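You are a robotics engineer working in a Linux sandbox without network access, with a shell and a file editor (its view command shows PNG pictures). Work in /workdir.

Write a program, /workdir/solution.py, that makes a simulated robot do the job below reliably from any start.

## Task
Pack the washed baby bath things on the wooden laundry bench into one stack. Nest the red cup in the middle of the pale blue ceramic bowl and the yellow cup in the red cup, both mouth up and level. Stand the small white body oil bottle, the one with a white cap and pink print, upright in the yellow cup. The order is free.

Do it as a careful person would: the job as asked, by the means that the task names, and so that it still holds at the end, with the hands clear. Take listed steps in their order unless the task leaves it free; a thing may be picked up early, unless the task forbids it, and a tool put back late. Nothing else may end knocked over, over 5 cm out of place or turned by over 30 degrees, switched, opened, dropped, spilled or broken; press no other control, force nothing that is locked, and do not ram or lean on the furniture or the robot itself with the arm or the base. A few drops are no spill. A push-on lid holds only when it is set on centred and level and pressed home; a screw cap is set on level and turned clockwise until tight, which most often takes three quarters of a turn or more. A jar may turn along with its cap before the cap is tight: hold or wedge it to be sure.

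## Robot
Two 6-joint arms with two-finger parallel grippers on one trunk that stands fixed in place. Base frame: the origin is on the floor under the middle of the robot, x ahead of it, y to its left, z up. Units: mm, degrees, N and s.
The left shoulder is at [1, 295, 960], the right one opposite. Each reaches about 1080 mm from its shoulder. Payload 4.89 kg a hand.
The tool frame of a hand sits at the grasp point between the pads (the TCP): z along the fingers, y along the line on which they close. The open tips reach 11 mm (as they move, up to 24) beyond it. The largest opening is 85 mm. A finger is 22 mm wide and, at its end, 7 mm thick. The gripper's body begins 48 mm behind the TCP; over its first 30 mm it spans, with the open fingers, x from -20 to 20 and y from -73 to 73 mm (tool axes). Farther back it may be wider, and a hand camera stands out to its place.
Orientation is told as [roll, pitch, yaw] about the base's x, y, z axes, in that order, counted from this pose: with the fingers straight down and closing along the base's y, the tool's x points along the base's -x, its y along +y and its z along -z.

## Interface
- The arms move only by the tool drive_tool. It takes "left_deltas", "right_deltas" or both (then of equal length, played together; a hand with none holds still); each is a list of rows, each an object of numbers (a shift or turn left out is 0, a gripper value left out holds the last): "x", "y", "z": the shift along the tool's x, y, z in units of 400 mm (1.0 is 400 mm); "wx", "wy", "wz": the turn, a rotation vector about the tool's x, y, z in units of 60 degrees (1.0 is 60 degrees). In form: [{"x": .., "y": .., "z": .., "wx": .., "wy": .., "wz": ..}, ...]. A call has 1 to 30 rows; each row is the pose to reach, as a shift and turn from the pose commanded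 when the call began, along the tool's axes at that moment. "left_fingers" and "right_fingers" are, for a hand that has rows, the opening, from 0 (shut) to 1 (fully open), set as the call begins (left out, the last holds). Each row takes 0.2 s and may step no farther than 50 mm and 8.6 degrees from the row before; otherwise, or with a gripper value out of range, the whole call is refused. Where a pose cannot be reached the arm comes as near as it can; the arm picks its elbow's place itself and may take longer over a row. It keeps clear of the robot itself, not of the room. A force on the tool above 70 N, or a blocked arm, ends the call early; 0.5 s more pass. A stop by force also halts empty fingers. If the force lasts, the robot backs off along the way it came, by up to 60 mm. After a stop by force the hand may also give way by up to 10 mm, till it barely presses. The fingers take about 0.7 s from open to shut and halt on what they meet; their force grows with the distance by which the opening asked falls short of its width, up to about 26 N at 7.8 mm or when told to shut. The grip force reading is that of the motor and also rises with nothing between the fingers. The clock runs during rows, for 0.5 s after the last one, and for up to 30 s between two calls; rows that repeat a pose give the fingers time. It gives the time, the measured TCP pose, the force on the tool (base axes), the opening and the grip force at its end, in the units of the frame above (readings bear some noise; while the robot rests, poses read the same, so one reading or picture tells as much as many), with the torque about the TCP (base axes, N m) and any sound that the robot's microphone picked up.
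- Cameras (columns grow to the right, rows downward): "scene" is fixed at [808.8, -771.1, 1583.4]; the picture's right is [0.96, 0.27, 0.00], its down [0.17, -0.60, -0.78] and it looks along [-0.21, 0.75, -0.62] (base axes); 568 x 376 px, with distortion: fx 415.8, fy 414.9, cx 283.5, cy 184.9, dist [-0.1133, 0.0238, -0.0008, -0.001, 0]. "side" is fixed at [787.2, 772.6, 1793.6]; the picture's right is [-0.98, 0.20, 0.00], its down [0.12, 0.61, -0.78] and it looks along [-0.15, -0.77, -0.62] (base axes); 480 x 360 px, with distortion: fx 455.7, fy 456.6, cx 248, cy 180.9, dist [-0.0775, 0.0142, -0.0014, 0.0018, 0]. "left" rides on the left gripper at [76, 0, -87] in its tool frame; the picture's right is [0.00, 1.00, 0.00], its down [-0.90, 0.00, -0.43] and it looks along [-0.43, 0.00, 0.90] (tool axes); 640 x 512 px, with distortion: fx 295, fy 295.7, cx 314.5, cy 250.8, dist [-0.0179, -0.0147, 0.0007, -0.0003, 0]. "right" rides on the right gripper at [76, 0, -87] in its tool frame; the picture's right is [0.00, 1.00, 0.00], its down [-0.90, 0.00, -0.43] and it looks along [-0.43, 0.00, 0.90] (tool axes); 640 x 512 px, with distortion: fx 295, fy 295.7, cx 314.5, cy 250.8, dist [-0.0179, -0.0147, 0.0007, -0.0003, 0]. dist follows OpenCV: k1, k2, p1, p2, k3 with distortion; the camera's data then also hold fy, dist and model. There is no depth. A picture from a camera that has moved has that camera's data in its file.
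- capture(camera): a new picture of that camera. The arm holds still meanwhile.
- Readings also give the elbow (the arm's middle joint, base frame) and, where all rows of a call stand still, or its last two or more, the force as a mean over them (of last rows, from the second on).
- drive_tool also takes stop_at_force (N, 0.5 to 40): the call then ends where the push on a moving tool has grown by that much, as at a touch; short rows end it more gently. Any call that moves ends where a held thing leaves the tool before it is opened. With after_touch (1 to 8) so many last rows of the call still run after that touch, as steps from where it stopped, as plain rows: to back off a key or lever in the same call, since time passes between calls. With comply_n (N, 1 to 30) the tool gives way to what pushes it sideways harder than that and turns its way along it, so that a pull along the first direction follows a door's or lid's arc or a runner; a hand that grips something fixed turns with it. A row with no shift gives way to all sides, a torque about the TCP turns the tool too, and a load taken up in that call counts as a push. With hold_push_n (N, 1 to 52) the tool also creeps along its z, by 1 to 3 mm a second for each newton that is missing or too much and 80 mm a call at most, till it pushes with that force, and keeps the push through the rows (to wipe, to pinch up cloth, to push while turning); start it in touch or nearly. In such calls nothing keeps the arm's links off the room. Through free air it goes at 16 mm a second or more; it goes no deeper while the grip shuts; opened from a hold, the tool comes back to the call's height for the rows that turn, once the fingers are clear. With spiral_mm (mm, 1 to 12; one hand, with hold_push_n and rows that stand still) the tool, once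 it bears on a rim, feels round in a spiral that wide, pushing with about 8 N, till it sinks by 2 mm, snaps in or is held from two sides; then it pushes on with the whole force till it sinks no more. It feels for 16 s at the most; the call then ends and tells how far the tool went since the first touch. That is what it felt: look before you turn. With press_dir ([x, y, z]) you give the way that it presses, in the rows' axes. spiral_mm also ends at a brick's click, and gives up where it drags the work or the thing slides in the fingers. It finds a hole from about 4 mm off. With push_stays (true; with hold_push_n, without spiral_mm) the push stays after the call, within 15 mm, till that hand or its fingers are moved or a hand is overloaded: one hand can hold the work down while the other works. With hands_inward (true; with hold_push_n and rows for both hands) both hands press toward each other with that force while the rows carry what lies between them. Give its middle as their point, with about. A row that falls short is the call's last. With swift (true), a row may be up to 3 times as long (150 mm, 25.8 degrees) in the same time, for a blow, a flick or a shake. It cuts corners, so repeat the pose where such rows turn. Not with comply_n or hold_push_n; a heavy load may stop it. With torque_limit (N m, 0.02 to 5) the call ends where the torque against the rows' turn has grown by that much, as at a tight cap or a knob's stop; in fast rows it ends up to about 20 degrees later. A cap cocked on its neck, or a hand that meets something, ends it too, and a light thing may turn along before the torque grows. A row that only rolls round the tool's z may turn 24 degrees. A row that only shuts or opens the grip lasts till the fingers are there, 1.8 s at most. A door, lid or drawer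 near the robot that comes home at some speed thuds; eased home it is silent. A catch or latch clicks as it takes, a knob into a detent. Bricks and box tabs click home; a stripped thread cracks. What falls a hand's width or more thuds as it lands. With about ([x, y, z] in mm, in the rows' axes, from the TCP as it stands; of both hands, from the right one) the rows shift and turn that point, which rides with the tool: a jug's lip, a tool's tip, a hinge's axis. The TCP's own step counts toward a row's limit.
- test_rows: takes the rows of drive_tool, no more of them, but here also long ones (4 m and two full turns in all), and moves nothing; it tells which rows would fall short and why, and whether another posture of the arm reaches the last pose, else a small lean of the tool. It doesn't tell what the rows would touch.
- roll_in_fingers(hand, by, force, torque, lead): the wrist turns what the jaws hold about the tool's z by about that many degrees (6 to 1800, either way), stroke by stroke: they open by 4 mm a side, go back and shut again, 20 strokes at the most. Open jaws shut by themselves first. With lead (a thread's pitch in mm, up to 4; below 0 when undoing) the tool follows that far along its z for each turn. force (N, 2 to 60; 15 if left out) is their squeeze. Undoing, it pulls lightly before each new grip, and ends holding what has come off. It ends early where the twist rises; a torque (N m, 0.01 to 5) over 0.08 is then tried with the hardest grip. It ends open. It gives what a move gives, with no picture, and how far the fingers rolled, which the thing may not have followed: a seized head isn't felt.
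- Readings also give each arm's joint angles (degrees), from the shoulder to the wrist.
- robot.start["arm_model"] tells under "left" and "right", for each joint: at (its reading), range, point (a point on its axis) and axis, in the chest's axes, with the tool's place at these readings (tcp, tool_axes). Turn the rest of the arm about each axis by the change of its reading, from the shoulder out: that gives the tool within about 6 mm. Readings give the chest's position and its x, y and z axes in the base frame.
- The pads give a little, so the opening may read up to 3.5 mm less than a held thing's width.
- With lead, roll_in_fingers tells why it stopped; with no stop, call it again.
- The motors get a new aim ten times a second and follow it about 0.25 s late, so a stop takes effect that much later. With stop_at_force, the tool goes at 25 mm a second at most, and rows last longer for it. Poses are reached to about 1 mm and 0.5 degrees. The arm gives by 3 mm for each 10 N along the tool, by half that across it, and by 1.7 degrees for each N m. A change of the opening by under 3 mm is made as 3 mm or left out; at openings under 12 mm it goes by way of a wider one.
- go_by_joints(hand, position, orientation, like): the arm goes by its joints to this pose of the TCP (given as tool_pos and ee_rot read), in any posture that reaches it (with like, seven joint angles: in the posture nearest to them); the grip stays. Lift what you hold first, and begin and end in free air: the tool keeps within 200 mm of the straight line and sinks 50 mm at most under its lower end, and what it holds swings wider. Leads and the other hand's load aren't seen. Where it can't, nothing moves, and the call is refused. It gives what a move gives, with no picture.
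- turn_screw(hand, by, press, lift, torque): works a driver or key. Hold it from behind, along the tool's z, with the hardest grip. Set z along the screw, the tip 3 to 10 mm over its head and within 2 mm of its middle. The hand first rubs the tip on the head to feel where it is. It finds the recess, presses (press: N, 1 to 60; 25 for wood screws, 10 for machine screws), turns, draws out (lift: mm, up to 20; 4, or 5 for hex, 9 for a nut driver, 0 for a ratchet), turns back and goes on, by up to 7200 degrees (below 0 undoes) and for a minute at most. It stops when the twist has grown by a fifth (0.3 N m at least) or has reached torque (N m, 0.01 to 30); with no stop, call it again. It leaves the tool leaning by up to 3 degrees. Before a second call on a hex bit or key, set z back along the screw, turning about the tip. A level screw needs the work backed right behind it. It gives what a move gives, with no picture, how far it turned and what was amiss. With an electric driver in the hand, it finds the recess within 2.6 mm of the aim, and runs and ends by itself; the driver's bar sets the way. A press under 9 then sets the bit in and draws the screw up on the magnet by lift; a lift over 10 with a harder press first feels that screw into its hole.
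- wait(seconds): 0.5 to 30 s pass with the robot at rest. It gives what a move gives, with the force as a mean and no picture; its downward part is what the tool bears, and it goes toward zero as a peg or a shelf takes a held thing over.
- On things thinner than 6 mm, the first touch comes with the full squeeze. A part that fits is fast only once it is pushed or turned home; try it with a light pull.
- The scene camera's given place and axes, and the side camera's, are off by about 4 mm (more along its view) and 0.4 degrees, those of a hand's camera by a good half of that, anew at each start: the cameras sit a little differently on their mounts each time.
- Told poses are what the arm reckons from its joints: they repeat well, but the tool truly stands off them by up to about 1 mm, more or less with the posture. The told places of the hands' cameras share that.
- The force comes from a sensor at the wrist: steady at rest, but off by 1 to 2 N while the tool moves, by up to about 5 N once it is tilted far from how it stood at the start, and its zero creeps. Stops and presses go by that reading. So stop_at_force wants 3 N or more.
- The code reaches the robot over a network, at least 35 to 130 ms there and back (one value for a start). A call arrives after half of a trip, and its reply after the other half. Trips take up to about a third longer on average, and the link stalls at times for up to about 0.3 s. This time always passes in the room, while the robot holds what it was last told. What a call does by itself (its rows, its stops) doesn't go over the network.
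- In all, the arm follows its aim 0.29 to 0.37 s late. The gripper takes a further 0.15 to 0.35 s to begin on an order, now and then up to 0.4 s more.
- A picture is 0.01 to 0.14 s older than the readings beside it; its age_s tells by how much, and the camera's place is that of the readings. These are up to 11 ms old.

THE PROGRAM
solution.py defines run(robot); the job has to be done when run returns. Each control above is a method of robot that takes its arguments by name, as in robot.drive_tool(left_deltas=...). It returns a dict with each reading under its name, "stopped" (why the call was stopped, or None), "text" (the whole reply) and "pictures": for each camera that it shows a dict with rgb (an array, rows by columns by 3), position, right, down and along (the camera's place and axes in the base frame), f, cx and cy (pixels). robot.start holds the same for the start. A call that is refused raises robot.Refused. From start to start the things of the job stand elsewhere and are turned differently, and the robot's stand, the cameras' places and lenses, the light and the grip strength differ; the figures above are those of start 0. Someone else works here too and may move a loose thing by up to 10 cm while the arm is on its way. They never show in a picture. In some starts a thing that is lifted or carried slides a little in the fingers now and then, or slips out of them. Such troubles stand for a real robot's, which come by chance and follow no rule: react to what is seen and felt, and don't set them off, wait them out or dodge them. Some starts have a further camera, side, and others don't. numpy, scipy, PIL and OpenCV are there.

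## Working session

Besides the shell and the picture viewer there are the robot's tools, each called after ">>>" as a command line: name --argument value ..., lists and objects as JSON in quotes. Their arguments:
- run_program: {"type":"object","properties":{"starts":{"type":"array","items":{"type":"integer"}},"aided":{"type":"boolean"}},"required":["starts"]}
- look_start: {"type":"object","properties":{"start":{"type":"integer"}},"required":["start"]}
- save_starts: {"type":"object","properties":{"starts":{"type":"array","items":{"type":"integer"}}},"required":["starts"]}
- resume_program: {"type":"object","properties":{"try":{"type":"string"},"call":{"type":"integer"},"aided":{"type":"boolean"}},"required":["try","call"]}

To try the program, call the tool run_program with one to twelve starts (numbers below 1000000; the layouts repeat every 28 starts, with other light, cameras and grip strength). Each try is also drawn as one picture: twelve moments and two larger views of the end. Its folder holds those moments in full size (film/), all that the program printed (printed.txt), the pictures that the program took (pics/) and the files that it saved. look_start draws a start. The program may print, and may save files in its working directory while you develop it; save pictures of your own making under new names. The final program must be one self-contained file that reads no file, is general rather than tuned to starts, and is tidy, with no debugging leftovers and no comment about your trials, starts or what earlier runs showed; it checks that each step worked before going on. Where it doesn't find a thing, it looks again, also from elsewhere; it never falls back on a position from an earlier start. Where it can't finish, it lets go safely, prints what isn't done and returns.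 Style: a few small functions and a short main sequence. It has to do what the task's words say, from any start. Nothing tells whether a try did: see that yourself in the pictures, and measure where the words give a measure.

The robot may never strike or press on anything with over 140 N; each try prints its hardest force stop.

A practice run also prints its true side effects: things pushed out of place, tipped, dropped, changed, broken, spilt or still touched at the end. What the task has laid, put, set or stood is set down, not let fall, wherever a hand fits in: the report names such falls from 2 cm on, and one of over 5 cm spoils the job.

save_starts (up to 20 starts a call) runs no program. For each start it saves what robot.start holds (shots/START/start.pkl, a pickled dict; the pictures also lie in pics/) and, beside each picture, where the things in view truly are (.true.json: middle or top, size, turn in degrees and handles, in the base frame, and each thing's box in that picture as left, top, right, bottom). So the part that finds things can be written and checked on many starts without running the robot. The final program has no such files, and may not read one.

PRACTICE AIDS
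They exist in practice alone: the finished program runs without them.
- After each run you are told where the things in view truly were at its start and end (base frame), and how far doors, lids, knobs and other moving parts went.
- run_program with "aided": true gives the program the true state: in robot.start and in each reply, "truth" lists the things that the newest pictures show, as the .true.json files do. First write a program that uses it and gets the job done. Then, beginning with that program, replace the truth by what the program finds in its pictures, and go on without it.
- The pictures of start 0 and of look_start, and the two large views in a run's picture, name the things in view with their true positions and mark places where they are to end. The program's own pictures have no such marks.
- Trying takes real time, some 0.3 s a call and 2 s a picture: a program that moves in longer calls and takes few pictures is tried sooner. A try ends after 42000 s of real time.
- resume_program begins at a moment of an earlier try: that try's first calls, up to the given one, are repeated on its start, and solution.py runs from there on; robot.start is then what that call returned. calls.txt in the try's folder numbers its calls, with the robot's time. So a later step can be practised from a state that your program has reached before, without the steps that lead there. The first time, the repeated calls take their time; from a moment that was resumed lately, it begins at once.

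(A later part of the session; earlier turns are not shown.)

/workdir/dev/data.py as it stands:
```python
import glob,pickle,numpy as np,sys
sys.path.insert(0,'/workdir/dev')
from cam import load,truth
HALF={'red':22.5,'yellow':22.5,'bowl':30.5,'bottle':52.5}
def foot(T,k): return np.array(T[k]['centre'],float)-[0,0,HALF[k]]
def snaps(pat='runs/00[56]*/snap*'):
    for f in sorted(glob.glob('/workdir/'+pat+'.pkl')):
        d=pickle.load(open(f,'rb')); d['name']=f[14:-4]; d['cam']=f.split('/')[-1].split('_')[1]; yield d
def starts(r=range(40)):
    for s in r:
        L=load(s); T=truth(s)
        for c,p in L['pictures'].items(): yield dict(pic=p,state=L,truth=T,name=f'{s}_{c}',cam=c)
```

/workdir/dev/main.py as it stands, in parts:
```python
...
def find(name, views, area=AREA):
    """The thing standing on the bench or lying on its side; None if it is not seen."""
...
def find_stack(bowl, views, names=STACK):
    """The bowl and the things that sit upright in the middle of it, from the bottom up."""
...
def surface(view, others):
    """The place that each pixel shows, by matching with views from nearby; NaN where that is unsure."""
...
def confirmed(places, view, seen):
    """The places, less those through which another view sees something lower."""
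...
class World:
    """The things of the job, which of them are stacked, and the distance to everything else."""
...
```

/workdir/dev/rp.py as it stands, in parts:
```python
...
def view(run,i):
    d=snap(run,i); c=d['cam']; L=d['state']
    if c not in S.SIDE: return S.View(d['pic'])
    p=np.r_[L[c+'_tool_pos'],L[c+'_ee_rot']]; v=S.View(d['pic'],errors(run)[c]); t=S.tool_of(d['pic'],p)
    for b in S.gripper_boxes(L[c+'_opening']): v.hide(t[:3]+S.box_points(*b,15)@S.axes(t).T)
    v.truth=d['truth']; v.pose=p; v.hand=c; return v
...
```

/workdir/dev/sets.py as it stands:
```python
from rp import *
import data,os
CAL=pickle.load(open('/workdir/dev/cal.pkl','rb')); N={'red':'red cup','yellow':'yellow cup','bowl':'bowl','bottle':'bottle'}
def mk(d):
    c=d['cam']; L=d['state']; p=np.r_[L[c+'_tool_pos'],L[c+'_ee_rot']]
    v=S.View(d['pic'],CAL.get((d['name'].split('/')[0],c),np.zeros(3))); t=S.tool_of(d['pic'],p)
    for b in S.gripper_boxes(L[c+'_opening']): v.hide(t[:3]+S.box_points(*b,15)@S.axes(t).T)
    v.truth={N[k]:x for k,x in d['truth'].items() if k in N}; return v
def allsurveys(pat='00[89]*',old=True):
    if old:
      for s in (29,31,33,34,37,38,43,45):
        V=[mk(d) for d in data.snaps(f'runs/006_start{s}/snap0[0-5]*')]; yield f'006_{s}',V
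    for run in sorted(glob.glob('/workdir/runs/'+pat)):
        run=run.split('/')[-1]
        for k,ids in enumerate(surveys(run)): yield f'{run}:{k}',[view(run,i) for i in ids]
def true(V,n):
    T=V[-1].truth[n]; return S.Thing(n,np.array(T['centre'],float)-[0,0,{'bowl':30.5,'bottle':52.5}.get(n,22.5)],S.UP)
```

>>> run_program --starts '[108,109,110,111,112,113,114,115,116,117,118,119]' --aided true

```text
start 108: the program ran to its end; ended at 237 s after 106 calls; force stops 0; side effects: none; picture: runs/010_start108/film.png
truly, at the start (base frame, mm): stacking cup middle [863.0, 160.0, 923.0], turned 0.0 degrees; rinse bowl middle [716.0, 47.0, 930.0], turned 48.0 degrees; stacking cup middle [669.0, -188.0, 923.0], turned -42.0 degrees; travel bottle middle [999.0, 114.0, 952.0], turned -145.0 degrees; yellow cup top [669.0, -188.0, 904.0], turned -42.0 degrees; leather shoe middle [744.0, 372.0, 949.0], turned 2.0 degrees; alkaline battery middle [810.0, -205.0, 911.0], turned -90.0 degrees; rechargeable battery middle [810.0, -260.0, 911.0], turned -90.0 degrees; battery tray middle [810.0, -260.0, 906.0], turned -90.0 degrees; tester slot spring middle [826.0, -130.0, 926.0], slid to -0.0 (shut 0.0, open 4.0); rechargeable battery middle [810.0, -315.0, 911.0], turned -90.0 degrees; leather shoe middle [851.0, 362.0, 949.0], turned 2.0 degrees; battery tester button middle [836.0, -82.0, 921.0], slid to -0.0 (shut 0.0, open 3.0)
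truly, at the end (base frame, mm): stacking cup middle [718.0, 49.0, 927.0], turned 35.0 degrees; rinse bowl middle [716.0, 48.0, 930.0], turned 47.0 degrees; stacking cup middle [718.0, 49.0, 931.0], turned -21.0 degrees; travel bottle middle [718.0, 49.0, 964.0], turned -120.0 degrees; yellow cup top [718.0, 49.0, 912.0], turned -21.0 degrees; leather shoe middle [744.0, 372.0, 949.0], turned 2.0 degrees
truly, parts that move: tester slot spring slides from 0 (shut) to 4 (open) mm: -0 at the start, -0 to -0 on the way, -0 at the end; battery tester button slides from 0 (shut) to 3 (open) mm: -0 at the start, -0 to -0 on the way, -0 at the end; battery charger switch slides from 0 (shut) to 12 (open) mm: 0 at the start, 0 to 0 on the way, 0 at the end; polishing brush turns from 0 (shut) to 360 (open) degrees: -0 at the start, -0 to -0 on the way, -0 at the end; charger left slot spring slides from 0 (shut) to 4 (open) mm: -0 at the start, -0 to -0 on the way, -0 at the end; charger right slot spring slides from 0 (shut) to 4 (open) mm: -0 at the start, -0 to -0 on the way, -0 at the end; detector test button slides from 0 (shut) to 3 (open) mm: -0 at the start, -0 to -0 on the way, -0 at the end; detector battery lid turns from 0 (shut) to 105 (open) degrees: -0 at the start, -0 to -0 on the way, -0 at the end
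Looking again: the bottle is not where it was.
The stack is complete.

start 109: the program ran to its end; ended at 173 s after 78 calls; force stops 0; side effects: none; picture: runs/010_start109/film.png
truly, at the start (base frame, mm): stacking cup middle [724.0, 159.0, 923.0], turned -48.0 degrees; rinse bowl middle [738.0, 31.0, 930.0], turned 176.0 degrees; stacking cup middle [704.0, -174.0, 923.0], turned -178.0 degrees; travel bottle middle [991.0, -97.0, 952.0], turned 100.0 degrees; yellow cup top [704.0, -174.0, 904.0], turned -178.0 degrees; leather shoe middle [744.0, 372.0, 949.0], turned 2.0 degrees; rechargeable battery middle [810.0, -260.0, 911.0], turned -90.0 degrees; rechargeable battery middle [810.0, -315.0, 911.0], turned -90.0 degrees; battery tray middle [810.0, -260.0, 906.0], turned -90.0 degrees; alkaline battery middle [810.0, -205.0, 911.0], turned -90.0 degrees; tester slot spring middle [826.0, -130.0, 926.0], slid to -0.0 (shut 0.0, open 4.0); leather shoe middle [851.0, 362.0, 949.0], turned 2.0 degrees
truly, at the end (base frame, mm): stacking cup middle [739.0, 32.0, 927.0], turned -3.0 degrees; rinse bowl middle [738.0, 31.0, 930.0], turned 176.0 degrees; stacking cup middle [739.0, 32.0, 931.0], turned -155.0 degrees; travel bottle middle [735.0, 30.0, 964.0], turned 111.0 degrees; yellow cup top [739.0, 32.0, 912.0], turned -155.0 degrees; leather shoe middle [744.0, 372.0, 949.0], turned 2.0 degrees
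truly, parts that move: tester slot spring slides from 0 (shut) to 4 (open) mm: -0 at the start, -0 to -0 on the way, -0 at the end; battery tester button slides from 0 (shut) to 3 (open) mm: -0 at the start, -0 to -0 on the way, -0 at the end; battery charger switch slides from 0 (shut) to 12 (open) mm: 0 at the start, 0 to 0 on the way, 0 at the end; polishing brush turns from 0 (shut) to 360 (open) degrees: -0 at the start, -0 to -0 on the way, -0 at the end; charger left slot spring slides from 0 (shut) to 4 (open) mm: -0 at the start, -0 to -0 on the way, -0 at the end; detector test button slides from 0 (shut) to 3 (open) mm: -0 at the start, -0 to -0 on the way, -0 at the end; detector battery lid turns from 0 (shut) to 105 (open) degrees: -0 at the start, -0 to -0 on the way, -0 at the end; shoe polisher switch slides from 0 (shut) to 12 (open) mm: 0 at the start, 0 to 0 on the way, 0 at the end
The stack is complete.

start 110: the program did not end by itself; ended at 161 s after 76 calls; force stops 0; side effects: none; picture: runs/010_start110/film.png
truly, at the start (base frame, mm): stacking cup middle [863.0, 110.0, 923.0], turned 0.0 degrees; rinse bowl middle [692.0, 49.0, 930.0], turned -145.0 degrees; stacking cup middle [664.0, -147.0, 923.0], turned -151.0 degrees; travel bottle middle [913.0, -37.0, 952.0], turned 65.0 degrees; yellow cup top [664.0, -147.0, 904.0], turned -151.0 degrees; leather shoe middle [744.0, 322.0, 949.0], turned 2.0 degrees
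truly, at the end (base frame, mm): stacking cup middle [690.0, 49.0, 927.0], turned -30.0 degrees; rinse bowl middle [690.0, 49.0, 930.0], turned -145.0 degrees; stacking cup middle [690.0, 49.0, 931.0], turned -132.0 degrees; travel bottle middle [689.0, 49.0, 964.0], turned 75.0 degrees; yellow cup top [690.0, 49.0, 912.0], turned -132.0 degrees; leather shoe middle [744.0, 322.0, 949.0], turned 2.0 degrees
truly, parts that move: polishing brush turns from 0 (shut) to 360 (open) degrees: -0 at the start, -0 to -0 on the way, -0 at the end; battery tester button slides from 0 (shut) to 3 (open) mm: -0 at the start, -0 to -0 on the way, -0 at the end; tester slot spring slides from 0 (shut) to 4 (open) mm: -0 at the start, -0 to -0 on the way, -0 at the end; battery charger switch slides from 0 (shut) to 12 (open) mm: 0 at the start, 0 to 0 on the way, 0 at the end; charger left slot spring slides from 0 (shut) to 4 (open) mm: -0 at the start, -0 to -0 on the way, -0 at the end; shoe polisher switch slides from 0 (shut) to 12 (open) mm: 0 at the start, 0 to 0 on the way, 0 at the end; detector test button slides from 0 (shut) to 3 (open) mm: -0 at the start, -0 to -0 on the way, -0 at the end; detector battery lid turns from 0 (shut) to 105 (open) degrees: -0 at the start, -0 to -0 on the way, -0 at the end

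start 111: the program ran to its end; ended at 211 s after 95 calls; force stops 0; side effects: none; picture: runs/010_start111/film.png
truly, at the start (base frame, mm): stacking cup middle [863.0, 60.0, 923.0], turned 0.0 degrees; rinse bowl middle [711.0, -23.0, 930.0], turned 10.0 degrees; stacking cup middle [713.0, -410.0, 923.0], turned 62.0 degrees; travel bottle middle [942.0, -243.0, 952.0], turned -91.0 degrees; yellow cup top [713.0, -410.0, 904.0], turned 62.0 degrees; alkaline battery middle [810.0, -305.0, 911.0], turned -90.0 degrees; rechargeable battery middle [810.0, -360.0, 911.0], turned -90.0 degrees; battery tray middle [810.0, -360.0, 906.0], turned -90.0 degrees; rechargeable battery middle [810.0, -415.0, 911.0], turned -90.0 degrees; battery tester button middle [836.0, -182.0, 921.0], slid to -0.0 (shut 0.0, open 3.0); battery tester middle [852.0, -200.0, 915.0], turned -90.0 degrees; travel bottle cap middle [942.0, -243.0, 999.0], turned -91.0 degrees
truly, at the end (base frame, mm): stacking cup middle [711.0, -23.0, 927.0], turned -45.0 degrees; rinse bowl middle [711.0, -23.0, 930.0], turned 10.0 degrees; stacking cup middle [711.0, -23.0, 931.0], turned 56.0 degrees; travel bottle middle [711.0, -24.0, 964.0], turned -96.0 degrees; yellow cup top [711.0, -23.0, 912.0], turned 56.0 degrees
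truly, parts that move: battery tester button slides from 0 (shut) to 3 (open) mm: -0 at the start, -0 to -0 on the way, -0 at the end; polishing brush turns from 0 (shut) to 360 (open) degrees: -0 at the start, -0 to -0 on the way, -0 at the end; shoe polisher switch slides from 0 (shut) to 12 (open) mm: 0 at the start, 0 to 0 on the way, 0 at the end; tester slot spring slides from 0 (shut) to 4 (open) mm: -0 at the start, -0 to -0 on the way, -0 at the end; detector test button slides from 0 (shut) to 3 (open) mm: -0 at the start, -0 to -0 on the way, -0 at the end; detector battery lid turns from 0 (shut) to 105 (open) degrees: -0 at the start, -0 to -0 on the way, -0 at the end; battery charger switch slides from 0 (shut) to 12 (open) mm: 0 at the start, 0 to 0 on the way, 0 at the end; charger left slot spring slides from 0 (shut) to 4 (open) mm: -0 at the start, -0 to -0 on the way, -0 at the end
Looking again: the right hand did not get where it was sent.
The stack is complete.

start 112: the program ran to its end; ended at 172 s after 79 calls; force stops 0; side effects: none; picture: runs/010_start112/film.png
truly, at the start (base frame, mm): stacking cup middle [873.0, 0.0, 923.0], turned 177.0 degrees; rinse bowl middle [636.0, 8.0, 930.0], turned -23.0 degrees; stacking cup middle [665.0, -334.0, 923.0], turned 70.0 degrees; travel bottle middle [645.0, -152.0, 952.0], turned 17.0 degrees; yellow cup top [665.0, -334.0, 904.0], turned 70.0 degrees; travel bottle cap middle [645.0, -152.0, 999.0], turned 17.0 degrees; alkaline battery middle [760.0, -305.0, 911.0], turned -90.0 degrees; rechargeable battery middle [760.0, -360.0, 911.0], turned -90.0 degrees; battery tray middle [760.0, -360.0, 906.0], turned -90.0 degrees; battery tester button middle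 [786.0, -182.0, 921.0], slid to -0.0 (shut 0.0, open 3.0); rechargeable battery middle [760.0, -415.0, 911.0], turned -90.0 degrees; battery tester middle [802.0, -200.0, 915.0], turned -90.0 degrees
truly, at the end (base frame, mm): stacking cup middle [635.0, 8.0, 927.0], turned 166.0 degrees; rinse bowl middle [636.0, 7.0, 930.0], turned -23.0 degrees; stacking cup middle [635.0, 8.0, 931.0], turned 102.0 degrees; travel bottle middle [637.0, 6.0, 964.0], turned 38.0 degrees; yellow cup top [635.0, 8.0, 912.0], turned 102.0 degrees; leather shoe middle [694.0, 272.0, 949.0], turned 2.0 degrees; rechargeable battery middle [760.0, -415.0, 911.0], turned -90.0 degrees
truly, parts that move: battery tester button slides from 0 (shut) to 3 (open) mm: -0 at the start, -0 to -0 on the way, -0 at the end; polishing brush turns from 0 (shut) to 360 (open) degrees: -0 at the start, -0 to -0 on the way, -0 at the end; shoe polisher switch slides from 0 (shut) to 12 (open) mm: 0 at the start, 0 to 0 on the way, 0 at the end; battery charger switch slides from 0 (shut) to 12 (open) mm: 0 at the start, 0 to 0 on the way, 0 at the end; charger left slot spring slides from 0 (shut) to 4 (open) mm: -0 at the start, -0 to -0 on the way, -0 at the end; tester slot spring slides from 0 (shut) to 4 (open) mm: -0 at the start, -0 to -0 on the way, -0 at the end; detector test button slides from 0 (shut) to 3 (open) mm: -0 at the start, -0 to -0 on the way, -0 at the end; detector battery lid turns from 0 (shut) to 105 (open) degrees: -0 at the start, -0 to -0 on the way, -0 at the end
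The stack is complete.

start 113: the program ran to its end; ended at 222 s after 99 calls; force stops 0; side effects: none; picture: runs/010_start113/film.png
truly, at the start (base frame, mm): stacking cup middle [804.0, -56.0, 923.0], turned 90.0 degrees; rinse bowl middle [668.0, 24.0, 930.0], turned 154.0 degrees; stacking cup middle [640.0, -308.0, 923.0], turned 156.0 degrees; travel bottle middle [604.0, -117.0, 952.0], turned -106.0 degrees; yellow cup top [640.0, -308.0, 904.0], turned 156.0 degrees; travel bottle cap middle [604.0, -117.0, 999.0], turned -106.0 degrees; rechargeable battery middle [760.0, -360.0, 911.0], turned -90.0 degrees; rechargeable battery middle [760.0, -415.0, 911.0], turned -90.0 degrees; battery tray middle [760.0, -360.0, 906.0], turned -90.0 degrees; alkaline battery middle [760.0, -305.0, 911.0], turned -90.0 degrees
truly, at the end (base frame, mm): stacking cup middle [668.0, 24.0, 927.0], turned 79.0 degrees; rinse bowl middle [668.0, 24.0, 930.0], turned 154.0 degrees; stacking cup middle [668.0, 24.0, 931.0], turned -162.0 degrees; travel bottle middle [668.0, 23.0, 964.0], turned -65.0 degrees; yellow cup top [668.0, 24.0, 912.0], turned -162.0 degrees; leather shoe middle [694.0, 272.0, 949.0], turned 2.0 degrees; rechargeable battery middle [760.0, -415.0, 911.0], turned -90.0 degrees
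truly, parts that move: polishing brush turns from 0 (shut) to 360 (open) degrees: -0 at the start, -0 to -0 on the way, -0 at the end; shoe polisher switch slides from 0 (shut) to 12 (open) mm: 0 at the start, 0 to 0 on the way, 0 at the end; battery tester button slides from 0 (shut) to 3 (open) mm: -0 at the start, -0 to -0 on the way, -0 at the end; battery charger switch slides from 0 (shut) to 12 (open) mm: 0 at the start, 0 to 0 on the way, 0 at the end; charger left slot spring slides from 0 (shut) to 4 (open) mm: -0 at the start, -0 to -0 on the way, -0 at the end; tester slot spring slides from 0 (shut) to 4 (open) mm: -0 at the start, -0 to -0 on the way, -0 at the end; detector test button slides from 0 (shut) to 3 (open) mm: -0 at the start, -0 to -0 on the way, -0 at the end; detector battery lid turns from 0 (shut) to 105 (open) degrees: -0 at the start, -0 to -0 on the way, -0 at the end
Looking again: the red cup is not where it was.
The stack is complete.

start 114: the program ran to its end; ended at 415 s after 190 calls; force stops 0; side effects: none; picture: runs/010_start114/film.png
truly, at the start (base frame, mm): stacking cup middle [836.0, 78.0, 923.0], turned -16.0 degrees; rinse bowl middle [694.0, 58.0, 930.0], turned 146.0 degrees; stacking cup middle [661.0, -163.0, 923.0], turned 113.0 degrees; travel bottle middle [900.0, -55.0, 952.0], turned 106.0 degrees; yellow cup top [661.0, -163.0, 904.0], turned 113.0 degrees
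truly, at the end (base frame, mm): stacking cup middle [691.0, 59.0, 927.0], turned 15.0 degrees; rinse bowl middle [694.0, 58.0, 930.0], turned 146.0 degrees; stacking cup middle [691.0, 59.0, 931.0], turned 138.0 degrees; travel bottle middle [690.0, 58.0, 964.0], turned 145.0 degrees; yellow cup top [691.0, 59.0, 912.0], turned 138.0 degrees; leather shoe middle [744.0, 322.0, 949.0], turned 2.0 degrees
truly, parts that move: polishing brush turns from 0 (shut) to 360 (open) degrees: -0 at the start, -0 to -0 on the way, -0 at the end; battery tester button slides from 0 (shut) to 3 (open) mm: -0 at the start, -0 to -0 on the way, -0 at the end; tester slot spring slides from 0 (shut) to 4 (open) mm: -0 at the start, -0 to -0 on the way, -0 at the end; battery charger switch slides from 0 (shut) to 12 (open) mm: 0 at the start, 0 to 0 on the way, 0 at the end; charger left slot spring slides from 0 (shut) to 4 (open) mm: -0 at the start, -0 to -0 on the way, -0 at the end; detector test button slides from 0 (shut) to 3 (open) mm: -0 at the start, -0 to -0 on the way, -0 at the end; detector battery lid turns from 0 (shut) to 105 (open) degrees: -0 at the start, -0 to -0 on the way, -0 at the end; charger right slot spring slides from 0 (shut) to 4 (open) mm: -0 at the start, -0 to -0 on the way, -0 at the end
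Looking again: the red cup is not where it was.
Looking again: the bowl is not to be seen.
Looking again: the bottle is not to be seen.
Looking again: the bottle is not where it was.
Looking again: the bottle is not where it was.
Looking again: the bowl is not to be seen.
The stack is complete.

start 115: the program ran to its end; ended at 352 s after 150 calls; force stops 0; side effects: none; picture: runs/010_start115/film.png
truly, at the start (base frame, mm): stacking cup middle [863.0, 110.0, 923.0], turned 0.0 degrees; rinse bowl middle [708.0, 68.0, 930.0], turned -128.0 degrees; stacking cup middle [662.0, -327.0, 923.0], turned -161.0 degrees; travel bottle middle [1025.0, 65.0, 952.0], turned 47.0 degrees; yellow cup top [662.0, -327.0, 904.0], turned -161.0 degrees; alkaline battery middle [810.0, -255.0, 911.0], turned -90.0 degrees; rechargeable battery middle [810.0, -310.0, 911.0], turned -90.0 degrees; battery tester button middle [836.0, -132.0, 921.0], slid to -0.0 (shut 0.0, open 3.0); battery tray middle [810.0, -310.0, 906.0], turned -90.0 degrees; rechargeable battery middle [810.0, -365.0, 911.0], turned -90.0 degrees; battery tester middle [852.0, -150.0, 915.0], turned -90.0 degrees
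truly, at the end (base frame, mm): stacking cup middle [707.0, 67.0, 927.0], turned 6.0 degrees; rinse bowl middle [707.0, 67.0, 930.0], turned -128.0 degrees; stacking cup middle [707.0, 67.0, 931.0], turned -130.0 degrees; travel bottle middle [708.0, 66.0, 964.0], turned 72.0 degrees; yellow cup top [707.0, 67.0, 912.0], turned -130.0 degrees; leather shoe middle [744.0, 322.0, 949.0], turned 2.0 degrees
truly, parts that move: battery tester button slides from 0 (shut) to 3 (open) mm: -0 at the start, -0 to -0 on the way, -0 at the end; polishing brush turns from 0 (shut) to 360 (open) degrees: -0 at the start, -0 to -0 on the way, -0 at the end; battery charger switch slides from 0 (shut) to 12 (open) mm: 0 at the start, 0 to 0 on the way, 0 at the end; shoe polisher switch slides from 0 (shut) to 12 (open) mm: 0 at the start, 0 to 0 on the way, 0 at the end; tester slot spring slides from 0 (shut) to 4 (open) mm: -0 at the start, -0 to -0 on the way, -0 at the end; detector test button slides from 0 (shut) to 3 (open) mm: -0 at the start, -0 to -0 on the way, -0 at the end; detector battery lid turns from 0 (shut) to 105 (open) degrees: -0 at the start, -0 to -0 on the way, -0 at the end; charger left slot spring slides from 0 (shut) to 4 (open) mm: -0 at the start, -0 to -0 on the way, -0 at the end
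Looking again: the red cup is not where it was.
Looking again: the bottle is not where it was.
Looking again: the bottle is not where it was.
The stack is complete.

start 116: the program ran to its end; ended at 329 s after 161 calls; force stops 0; side effects: none; picture: runs/010_start116/film.png
truly, at the start (base frame, mm): stacking cup middle [872.0, 49.0, 923.0], turned -2.0 degrees; rinse bowl middle [654.0, 48.0, 930.0], turned 162.0 degrees; stacking cup middle [608.0, -218.0, 923.0], turned 108.0 degrees; travel bottle middle [795.0, 54.0, 952.0], turned 46.0 degrees; yellow cup top [608.0, -218.0, 904.0], turned 108.0 degrees; alkaline battery middle [760.0, -255.0, 911.0], turned -90.0 degrees; rechargeable battery middle [760.0, -310.0, 911.0], turned -90.0 degrees; battery tray middle [760.0, -310.0, 906.0], turned -90.0 degrees; rechargeable battery middle [760.0, -365.0, 911.0], turned -90.0 degrees; leather shoe middle [694.0, 322.0, 949.0], turned 2.0 degrees; travel bottle cap middle [795.0, 54.0, 999.0], turned 46.0 degrees; battery tester button middle [786.0, -132.0, 921.0], slid to -0.0 (shut 0.0, open 3.0)
truly, at the end (base frame, mm): stacking cup middle [654.0, 50.0, 927.0], turned 18.0 degrees; rinse bowl middle [654.0, 51.0, 930.0], turned 162.0 degrees; stacking cup middle [654.0, 50.0, 931.0], turned 136.0 degrees; travel bottle middle [795.0, 54.0, 952.0], turned 46.0 degrees; yellow cup top [654.0, 50.0, 912.0], turned 136.0 degrees; leather shoe middle [694.0, 322.0, 949.0], turned 2.0 degrees
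truly, parts that move: battery tester button slides from 0 (shut) to 3 (open) mm: -0 at the start, -0 to -0 on the way, -0 at the end; polishing brush turns from 0 (shut) to 360 (open) degrees: -0 at the start, -0 to -0 on the way, -0 at the end; shoe polisher switch slides from 0 (shut) to 12 (open) mm: 0 at the start, 0 to 0 on the way, 0 at the end; tester slot spring slides from 0 (shut) to 4 (open) mm: -0 at the start, -0 to -0 on the way, -0 at the end; battery charger switch slides from 0 (shut) to 12 (open) mm: 0 at the start, 0 to 0 on the way, 0 at the end; charger right slot spring slides from 0 (shut) to 4 (open) mm: -0 at the start, -0 to -0 on the way, -0 at the end; detector test button slides from 0 (shut) to 3 (open) mm: -0 at the start, -0 to -0 on the way, -0 at the end; detector battery lid turns from 0 (shut) to 105 (open) degrees: -0 at the start, -0 to -0 on the way, -0 at the end
Looking again: the bottle is not to be seen.
Looking again: the bowl is not to be seen.
solution.py:568: UserWarning: Gimbal lock detected. Setting third angle to zero since it is not possible to uniquely determine all angles.
  cost, turn = picking_turn(world, hand, thing, load, failed)
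Looking again: no way to take the bottle.
Looking again: the bowl is not to be seen.
Looking again: the bottle is not to be seen.
Looking again: the bowl is not to be seen.
Looking again: the left hand did not get where it was sent.
Looking again: the bottle is not to be seen.
Not done: ['bottle']

start 117: the program ran to its end; ended at 192 s after 86 calls; force stops 0; side effects: none; picture: runs/010_start117/film.png
truly, at the start (base frame, mm): stacking cup middle [913.0, 110.0, 923.0], turned 0.0 degrees; rinse bowl middle [751.0, 54.0, 930.0], turned -129.0 degrees; stacking cup middle [736.0, -191.0, 923.0], turned 149.0 degrees; travel bottle middle [988.0, 63.0, 952.0], turned -28.0 degrees; yellow cup top [736.0, -191.0, 904.0], turned 149.0 degrees
truly, at the end (base frame, mm): stacking cup middle [748.0, 53.0, 927.0], turned 59.0 degrees; rinse bowl middle [750.0, 52.0, 930.0], turned -128.0 degrees; stacking cup middle [748.0, 53.0, 931.0], turned 172.0 degrees; travel bottle middle [748.0, 50.0, 964.0], turned -22.0 degrees; yellow cup top [748.0, 53.0, 912.0], turned 172.0 degrees
truly, parts that move: battery tester button slides from 0 (shut) to 3 (open) mm: -0 at the start, -0 to -0 on the way, -0 at the end; polishing brush turns from 0 (shut) to 360 (open) degrees: -0 at the start, -0 to -0 on the way, -0 at the end; tester slot spring slides from 0 (shut) to 4 (open) mm: -0 at the start, -0 to -0 on the way, -0 at the end; detector test button slides from 0 (shut) to 3 (open) mm: -0 at the start, -0 to -0 on the way, -0 at the end; detector battery lid turns from 0 (shut) to 105 (open) degrees: -0 at the start, -0 to -0 on the way, -0 at the end; shoe polisher switch slides from 0 (shut) to 12 (open) mm: 0 at the start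, 0 to 0 on the way, 0 at the end; battery charger switch slides from 0 (shut) to 12 (open) mm: 0 at the start, 0 to 0 on the way, 0 at the end; charger left slot spring slides from 0 (shut) to 4 (open) mm: -0 at the start, -0 to -0 on the way, -0 at the end
The stack is complete.

start 118: the program ran to its end; ended at 509 s after 218 calls; force stops 0; side effects: none; picture: runs/010_start118/film.png
truly, at the start (base frame, mm): stacking cup middle [813.0, 60.0, 923.0], turned 0.0 degrees; rinse bowl middle [820.0, -65.0, 930.0], turned 175.0 degrees; stacking cup middle [644.0, -56.0, 923.0], turned -44.0 degrees; travel bottle middle [1011.0, -18.0, 952.0], turned 1.0 degrees; yellow cup top [644.0, -56.0, 904.0], turned -44.0 degrees; alkaline battery middle [760.0, -305.0, 911.0], turned -90.0 degrees; tester slot spring middle [776.0, -230.0, 926.0], slid to -0.0 (shut 0.0, open 4.0); rechargeable battery middle [760.0, -360.0, 911.0], turned -90.0 degrees; battery tray middle [760.0, -360.0, 906.0], turned -90.0 degrees; battery tester button middle [786.0, -182.0, 921.0], slid to -0.0 (shut 0.0, open 3.0); rechargeable battery middle [760.0, -415.0, 911.0], turned -90.0 degrees; battery tester middle [802.0, -200.0, 915.0], turned -90.0 degrees; leather shoe middle [694.0, 272.0, 949.0], turned 2.0 degrees
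truly, at the end (base frame, mm): stacking cup middle [819.0, -66.0, 927.0], turned -45.0 degrees; rinse bowl middle [819.0, -66.0, 930.0], turned 175.0 degrees; stacking cup middle [820.0, -66.0, 931.0], turned -51.0 degrees; travel bottle middle [1011.0, -18.0, 952.0], turned 1.0 degrees; yellow cup top [820.0, -66.0, 912.0], turned -51.0 degrees; leather shoe middle [694.0, 272.0, 949.0], turned 2.0 degrees; rechargeable battery middle [760.0, -415.0, 911.0], turned -90.0 degrees
truly, parts that move: tester slot spring slides from 0 (shut) to 4 (open) mm: -0 at the start, -0 to -0 on the way, -0 at the end; battery tester button slides from 0 (shut) to 3 (open) mm: -0 at the start, -0 to -0 on the way, -0 at the end; polishing brush turns from 0 (shut) to 360 (open) degrees: -0 at the start, -0 to -0 on the way, -0 at the end; shoe polisher switch slides from 0 (shut) to 12 (open) mm: 0 at the start, 0 to 0 on the way, 0 at the end; battery charger switch slides from 0 (shut) to 12 (open) mm: 0 at the start, 0 to 0 on the way, 0 at the end; detector test button slides from 0 (shut) to 3 (open) mm: -0 at the start, -0 to -0 on the way, -0 at the end; detector battery lid turns from 0 (shut) to 105 (open) degrees: -0 at the start, -0 to -0 on the way, -0 at the end; charger left slot spring slides from 0 (shut) to 4 (open) mm: -0 at the start, -0 to -0 on the way, -0 at the end
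Looking again: the bottle is not where it was.
Looking again: the bottle is not where it was.
Looking again: the bottle is not where it was.
Looking again: the bottle is not where it was.
Looking again: the bottle is not where it was.
Looking again: the bottle is not where it was.
Looking again: the bottle is not where it was.
Looking again: the bottle is not where it was.
Not done: ['bottle']

start 119: the program ran to its end; ended at 434 s after 189 calls; force stops 0; side effects: none; picture: runs/010_start119/film.png
truly, at the start (base frame, mm): stacking cup middle [821.0, -12.0, 923.0], turned 0.0 degrees; rinse bowl middle [680.0, 27.0, 930.0], turned -73.0 degrees; stacking cup middle [629.0, -376.0, 923.0], turned -96.0 degrees; travel bottle middle [925.0, 23.0, 952.0], turned -111.0 degrees; yellow cup top [629.0, -376.0, 904.0], turned -96.0 degrees; alkaline battery middle [760.0, -305.0, 911.0], turned -90.0 degrees; rechargeable battery middle [760.0, -360.0, 911.0], turned -90.0 degrees; battery tray middle [760.0, -360.0, 906.0], turned -90.0 degrees; battery tester button middle [786.0, -182.0, 921.0], slid to -0.0 (shut 0.0, open 3.0); rechargeable battery middle [760.0, -415.0, 911.0], turned -90.0 degrees; battery tester middle [802.0, -200.0, 915.0], turned -90.0 degrees
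truly, at the end (base frame, mm): stacking cup middle [679.0, 26.0, 927.0], turned 6.0 degrees; rinse bowl middle [679.0, 27.0, 930.0], turned -73.0 degrees; stacking cup middle [679.0, 27.0, 931.0], turned -49.0 degrees; travel bottle middle [680.0, 25.0, 964.0], turned 41.0 degrees; yellow cup top [679.0, 27.0, 912.0], turned -49.0 degrees; leather shoe middle [694.0, 272.0, 949.0], turned 2.0 degrees; rechargeable battery middle [760.0, -415.0, 911.0], turned -90.0 degrees
truly, parts that move: battery tester button slides from 0 (shut) to 3 (open) mm: -0 at the start, -0 to -0 on the way, -0 at the end; polishing brush turns from 0 (shut) to 360 (open) degrees: -0 at the start, -0 to -0 on the way, -0 at the end; shoe polisher switch slides from 0 (shut) to 12 (open) mm: 0 at the start, 0 to 0 on the way, 0 at the end; battery charger switch slides from 0 (shut) to 12 (open) mm: 0 at the start, 0 to 0 on the way, 0 at the end; charger left slot spring slides from 0 (shut) to 4 (open) mm: -0 at the start, -0 to -0 on the way, -0 at the end; tester slot spring slides from 0 (shut) to 4 (open) mm: -0 at the start, -0 to -0 on the way, -0 at the end; detector test button slides from 0 (shut) to 3 (open) mm: -0 at the start, -0 to -0 on the way, -0 at the end; detector battery lid turns from 0 (shut) to 105 (open) degrees: -0 at the start, -0 to -0 on the way, -0 at the end
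Looking again: the bottle is not where it was.
Looking again: the bottle slipped out of the fingers.
solution.py:568: UserWarning: Gimbal lock detected. Setting third angle to zero since it is not possible to uniquely determine all angles.
  cost, turn = picking_turn(world, hand, thing, load, failed)
Looking again: row 1 steps farther than a row can; nothing moved.
Looking again: the right hand did not get where it was sent.
Looking again: the bottle is not where it was.
The stack is complete.
```

```bash
cd /workdir; tail -5 runs/010_start110/log.txt | cut -c1-200; tail -4 runs/010_start110/calls.txt; cat runs/010_start110/printed.txt; grep real runs/010*/log.txt; echo; grep -n -B12 -A70 'slipped' runs/010_start119/log.txt | grep -v snap | cut -c1-220 | head -90
```

```text
   72 t156 right [674.8, -259.7, 1240.4] [-0.1, -15.0, -0.2] Fz 0.0 open 85.2 0.0  
   73 snap24 right
   74 t157 right [740.3, -289.5, 1240.6] [-0.1, -15.1, 0.3] Fz -0.4 open 85.2 0.1  
   75 snap25 right
   76 t161 right [429.8, -479.7, 1198.8] [0.3, 0.1, -0.1] Fz -0.4 open 85.2 0.1  
73 155.6 s capture
74 157.2 s drive_tool
75 157.2 s capture
76 161.4 s drive_tool
runs/010_start108/log.txt:real 411
runs/010_start109/log.txt:real 308
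runs/010_start111/log.txt:real 388
runs/010_start112/log.txt:real 306
runs/010_start113/log.txt:real 416
runs/010_start114/log.txt:real 678
runs/010_start115/log.txt:real 595
runs/010_start116/log.txt:real 555
runs/010_start117/log.txt:real 331
runs/010_start118/log.txt:real 789
runs/010_start119/log.txt:real 722

106-plan_transfer ('bottle', 'right', 13.8, [0.0, -35.0, 30.0], None, 'room', 34.5)
107-   73 t174 right [431.0, -480.2, 1200.2] [-0.1, 0.0, 0.1] Fz -0.1 open 62.3 0.1  
108-   74 t179 right [817.3, -83.0, 1113.4] [0.0, -27.5, 23.8] Fz 0.2 open 62.3 0.0  
109-   75 t181 right [919.5, 21.3, 1054.8] [0.0, -35.1, 29.9] Fz 0.4 open 62.3 0.1  
111-sight bottle@[924.0, 23.0, 955.0] tilt 0 sc 0.66 err [-1.2, 0.1, 0.5]
112-   77 t186 right [920.6, 20.7, 974.5] [0.0, -35.1, 29.9] Fz 0.7 open 62.3 0.2  
114-sight bottle@[924.0, 23.0, 955.0] tilt 0 sc 0.61 err [-0.8, 0.5, 0.5]
115-   79 t188 right [920.6, 20.7, 974.7] [-0.1, -35.1, 29.9] Fz 0.7 open 28.4 23.2  
116-   80 t190 right [919.9, 20.4, 1054.4] [0.0, -35.1, 30.4] Fz 0.4 open 20.0 0.1 stopped in row 4 (right hand): the held thing left the tool; the commanded pose is now the measured one 
117-          * bottle [882.0, -4.0, 915.0, 91]
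118:!! pick the bottle slipped out of the fingers
119-   81 t195 right [631.8, -272.1, 1183.5] [0.2, -14.8, 12.7] Fz 0.2 open 22.9 0.1  
120-          * bottle [884.0, -9.0, 914.0, 91]
121-   82 t198 right [429.2, -479.3, 1201.6] [-0.2, 0.0, -0.1] Fz 0.5 open 22.9 0.0  
122-   83 t200 right [429.3, -479.3, 1201.6] [-0.2, 0.1, -0.1] Fz 0.4 open 84.7 0.2  
123-   84 t204 left [615.2, 209.4, 1259.5] [0.0, -15.0, -0.1] Fz 0.2 open 85.3 0.0  
125-   86 t206 left [645.0, 140.8, 1260.6] [0.0, -15.0, -0.2] Fz 0.1 open 85.3 0.1  
127-   88 t207 left [709.8, 170.4, 1259.4] [0.0, -15.0, 0.4] Fz 0.0 open 85.3 0.1  
129-   90 t212 left [430.7, 480.7, 1199.9] [-0.2, 0.0, -0.2] Fz 0.1 open 85.3 0.0  
130-   91 t215 right [615.3, -200.8, 1260.0] [0.0, -15.0, -0.2] Fz -0.7 open 85.3 0.0  
132-   93 t217 right [645.3, -129.5, 1259.8] [0.0, -14.9, -0.2] Fz 0.1 open 84.7 0.2  
134-   95 t219 right [710.0, -160.4, 1260.0] [0.0, -14.9, 0.3] Fz -0.1 open 85.3 0.1  
136-   97 t223 right [429.9, -479.6, 1199.4] [0.0, 0.0, 0.1] Fz -0.1 open 85.3 0.1  
137-survey (['bowl', 'red cup', 'yellow cup'], ['bowl@[678.0, 26.0, 930.0] tilt 0 sc 0.60 err [-1.1, -0.8, 0.5]', 'red cup@[677.0, 26.0, 926.0] tilt 0 sc 0.49 err [-1.7, -0.1, -0.5]', 'yellow cup@[678.0, 26.0, 930.0] til
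138-plan_transfer ('bottle', 'right', 62.2, [-0.0, -25.0, 22.0], None, 'room', 5.5)
139-   98 t235 right [430.2, -479.6, 1199.4] [0.0, 0.0, 0.1] Fz 0.0 open 62.1 0.1  
140-   99 t240 right [806.1, -79.9, 1088.5] [-0.1, -21.6, 19.1] Fz 0.0 open 62.1 0.1  
141-   100 t242 right [866.1, -16.8, 1003.7] [0.1, -25.1, 21.9] Fz 0.3 open 62.1 0.1  
143-sight bottle@[880.0, -11.0, 916.0] tilt 90 sc 0.69 err [-2.0, -0.8, 2.0]
144-   102 t246 right [864.6, -17.5, 922.8] [0.1, -25.1, 21.9] Fz 0.4 open 62.1 0.0  
146-sight bottle@[879.0, -11.0, 916.0] tilt 90 sc 0.69 err [-2.6, -1.0, 2.0]
147-   104 t249 right [864.8, -17.4, 925.5] [-0.1, -25.2, 21.9] Fz 3.5 open 28.4 24.3  
148-   105 t251 right [864.5, -16.7, 1000.7] [0.1, -24.7, 21.9] Fz -0.7 open 28.4 23.7  
149-          * bottle [884.0, -9.0, 989.0, 91]
150-pick 
151-   106 t254 right [811.0, -7.7, 1051.9] [0.1, -0.1, -1.0] Fz -1.0 open 28.4 24.2  
152-          * bottle [825.0, -9.0, 1033.0, 66]
153-   108 t256 right [787.7, -22.3, 1052.0] [0.5, 6.8, -7.6] Fz -1.1 open 28.4 23.9  
154-          * bottle [800.0, -24.0, 1031.0, 59]
155-!! place the right hand did not get where it was sent
156-   109 t261 right [666.3, -94.1, 1061.4] [-0.1, 64.9, -60.0] Fz -1.6 open 28.4 24.1  
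157-          * bottle [660.0, -84.0, 1041.0, 2]
159-watch_load bottle@[664.0, -91.0, 1058.0] tilt 7 sc 0.33 err [4.1, -6.4, 14.6]
160-   111 t262 right [664.4, -91.0, 1048.8] [-0.2, 58.3, -60.0] Fz -0.7 open 28.4 23.3  
161-          * bottle [659.0, -84.0, 1027.0, 9]
163-watch_load bottle@[663.0, -88.0, 1045.0] tilt 0 sc 0.34 err [3.6, -3.9, 15.6]
164-   113 t266 right [664.6, -90.6, 976.8] [0.5, 57.8, -59.9] Fz 1.3 open 28.4 22.8 stopped in row 11 (right hand): the force on the tool changed by as much as was asked; the commanded pose now  
165-          * bottle [660.0, -83.0, 954.0, 9]
166-   114 t268 right [664.1, -90.0, 1049.0] [-0.3, 57.9, -60.2] Fz -0.8 open 28.4 23.3  
167-          * bottle [659.0, -83.0, 1026.0, 9]
168-set_down (False, [664.3, -90.6, 958.8, 0.0, 58.0, -60.0])
169-   115 t269 right [664.4, -91.0, 1048.6] [-0.3, 57.9, -60.2] Fz -0.1 open 28.4 23.3  
171-watch_load bottle@[663.0, -88.0, 1045.0] tilt 0 sc 0.34 err [2.6, -3.9, 16.3]
172-   117 t274 right [664.2, -90.3, 976.4] [0.0, 58.3, -59.9] Fz 1.8 open 28.4 23.5 stopped in row 12 (right hand): the force on the tool changed by as much as was asked; the commanded pose now  
173-          * bottle [659.0, -83.0, 954.0, 9]
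174-   118 t276 right [664.2, -90.4, 976.4] [0.0, 58.3, -59.9] Fz 0.4 open 51.9 0.1  
175-          * bottle [665.0, -90.0, 953.0, 1]
176-   119 t278 right [664.0, -90.6, 1043.7] [0.4, 58.0, -59.7] Fz -0.3 open 51.9 0.0  
177-set_down (True, [664.3, -90.6, 958.8, 0.0, 58.0, -60.0])
178-place 
179-   120 t283 right [471.7, -410.7, 1193.4] [0.1, 10.2, -10.6] Fz -0.3 open 52.5 0.1  
180-   121 t284 right [429.8, -480.0, 1200.4] [-0.1, -0.1, 0.1] Fz -0.9 open 52.5 0.1  
181-   122 t287 right [429.8, -480.0, 1200.4] [-0.1, 0.0, 0.1] Fz -1.1 open 85.3 0.0  
182-   123 t290 left [644.9, 139.6, 1259.6] [0.1, -14.9, 0.0] Fz 0.1 open 85.3 0.0  
184-   125 t292 left [674.6, 69.7, 1260.2] [0.1, -14.9, 0.0] Fz 0.2 open 85.3 0.1  
186-   127 t294 left [739.7, 100.7, 1261.0] [-0.3, -15.3, 0.0] Fz 0.0 open 85.3 0.0  
188-   129 t299 left [430.1, 479.8, 1200.7] [0.1, 0.0, 0.1] Fz 0.4 open 85.3 0.0  
```

```bash
cd /workdir; ls runs/010_start110; wc runs/010_start110/printed.txt; free -m; cd dev; cat > t16.py <<'E'
from sets import *
import time,resource
run='010_start110'; V=[view(run,i) for i in range(20,26)]; print([v.hand for v in V])
sets=[V[:3],V[3:]]; t=time.time()
def tick(s): print(s,round(time.time()-t,1),resource.getrusage(0).ru_maxrss//1024,flush=True)
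views=[V[i] for i in (0,2,3,5)]
bowl=S.find('bowl',views); tick('bowl'); st=S.find_stack(bowl,views); tick([(x.name,x.score) for x in st])
things=st+[S.find(n,views) for n in S.STACK[len(st):]]; tick('things')
(l,bl),(r,br)=[(m,S.surface(m,[f,la])) for f,m,la in sets]; tick('surf')
P=np.vstack([S.confirmed(bl,r,br),S.confirmed(br,l,bl)]); tick('conf')
W=S.World(views,{x.name:x for x in things if x},list(S.STACK[:len(st)]),P); tick('world')
E
timeout 300 python t16.py
```

```text
calls.txt
film
film.png
log.txt
pics
printed.txt
snap00_left.pkl
snap01_right.pkl
snap02_left.pkl
snap03_left.pkl
snap04_left.pkl
snap05_right.pkl
snap06_right.pkl
snap07_right.pkl
snap08_right.pkl
snap09_right.pkl
snap10_right.pkl
snap11_right.pkl
snap12_right.pkl
snap13_right.pkl
snap14_right.pkl
snap15_right.pkl
snap16_right.pkl
snap17_right.pkl
snap18_right.pkl
snap19_right.pkl
snap20_left.pkl
snap21_left.pkl
snap22_left.pkl
snap23_right.pkl
snap24_right.pkl
snap25_right.pkl
solution.py
0 0 0 runs/010_start110/printed.txt
               total        used        free      shared  buff/cache   available
Mem:            3984         355        3589          13         262        3629
Swap:              0           0           0
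['left', 'left', 'left', 'right', 'right', 'right']
bowl 0.3 156
[('bowl', np.float32(0.63628596)), ('red cup', np.float32(0.5402644)), ('yellow cup', np.float32(0.670464)), ('bottle', np.float32(0.6486615))] 0.4 156
things 0.4 156
surf 4.2 599
conf 4.2 599
world 4.7 599
```

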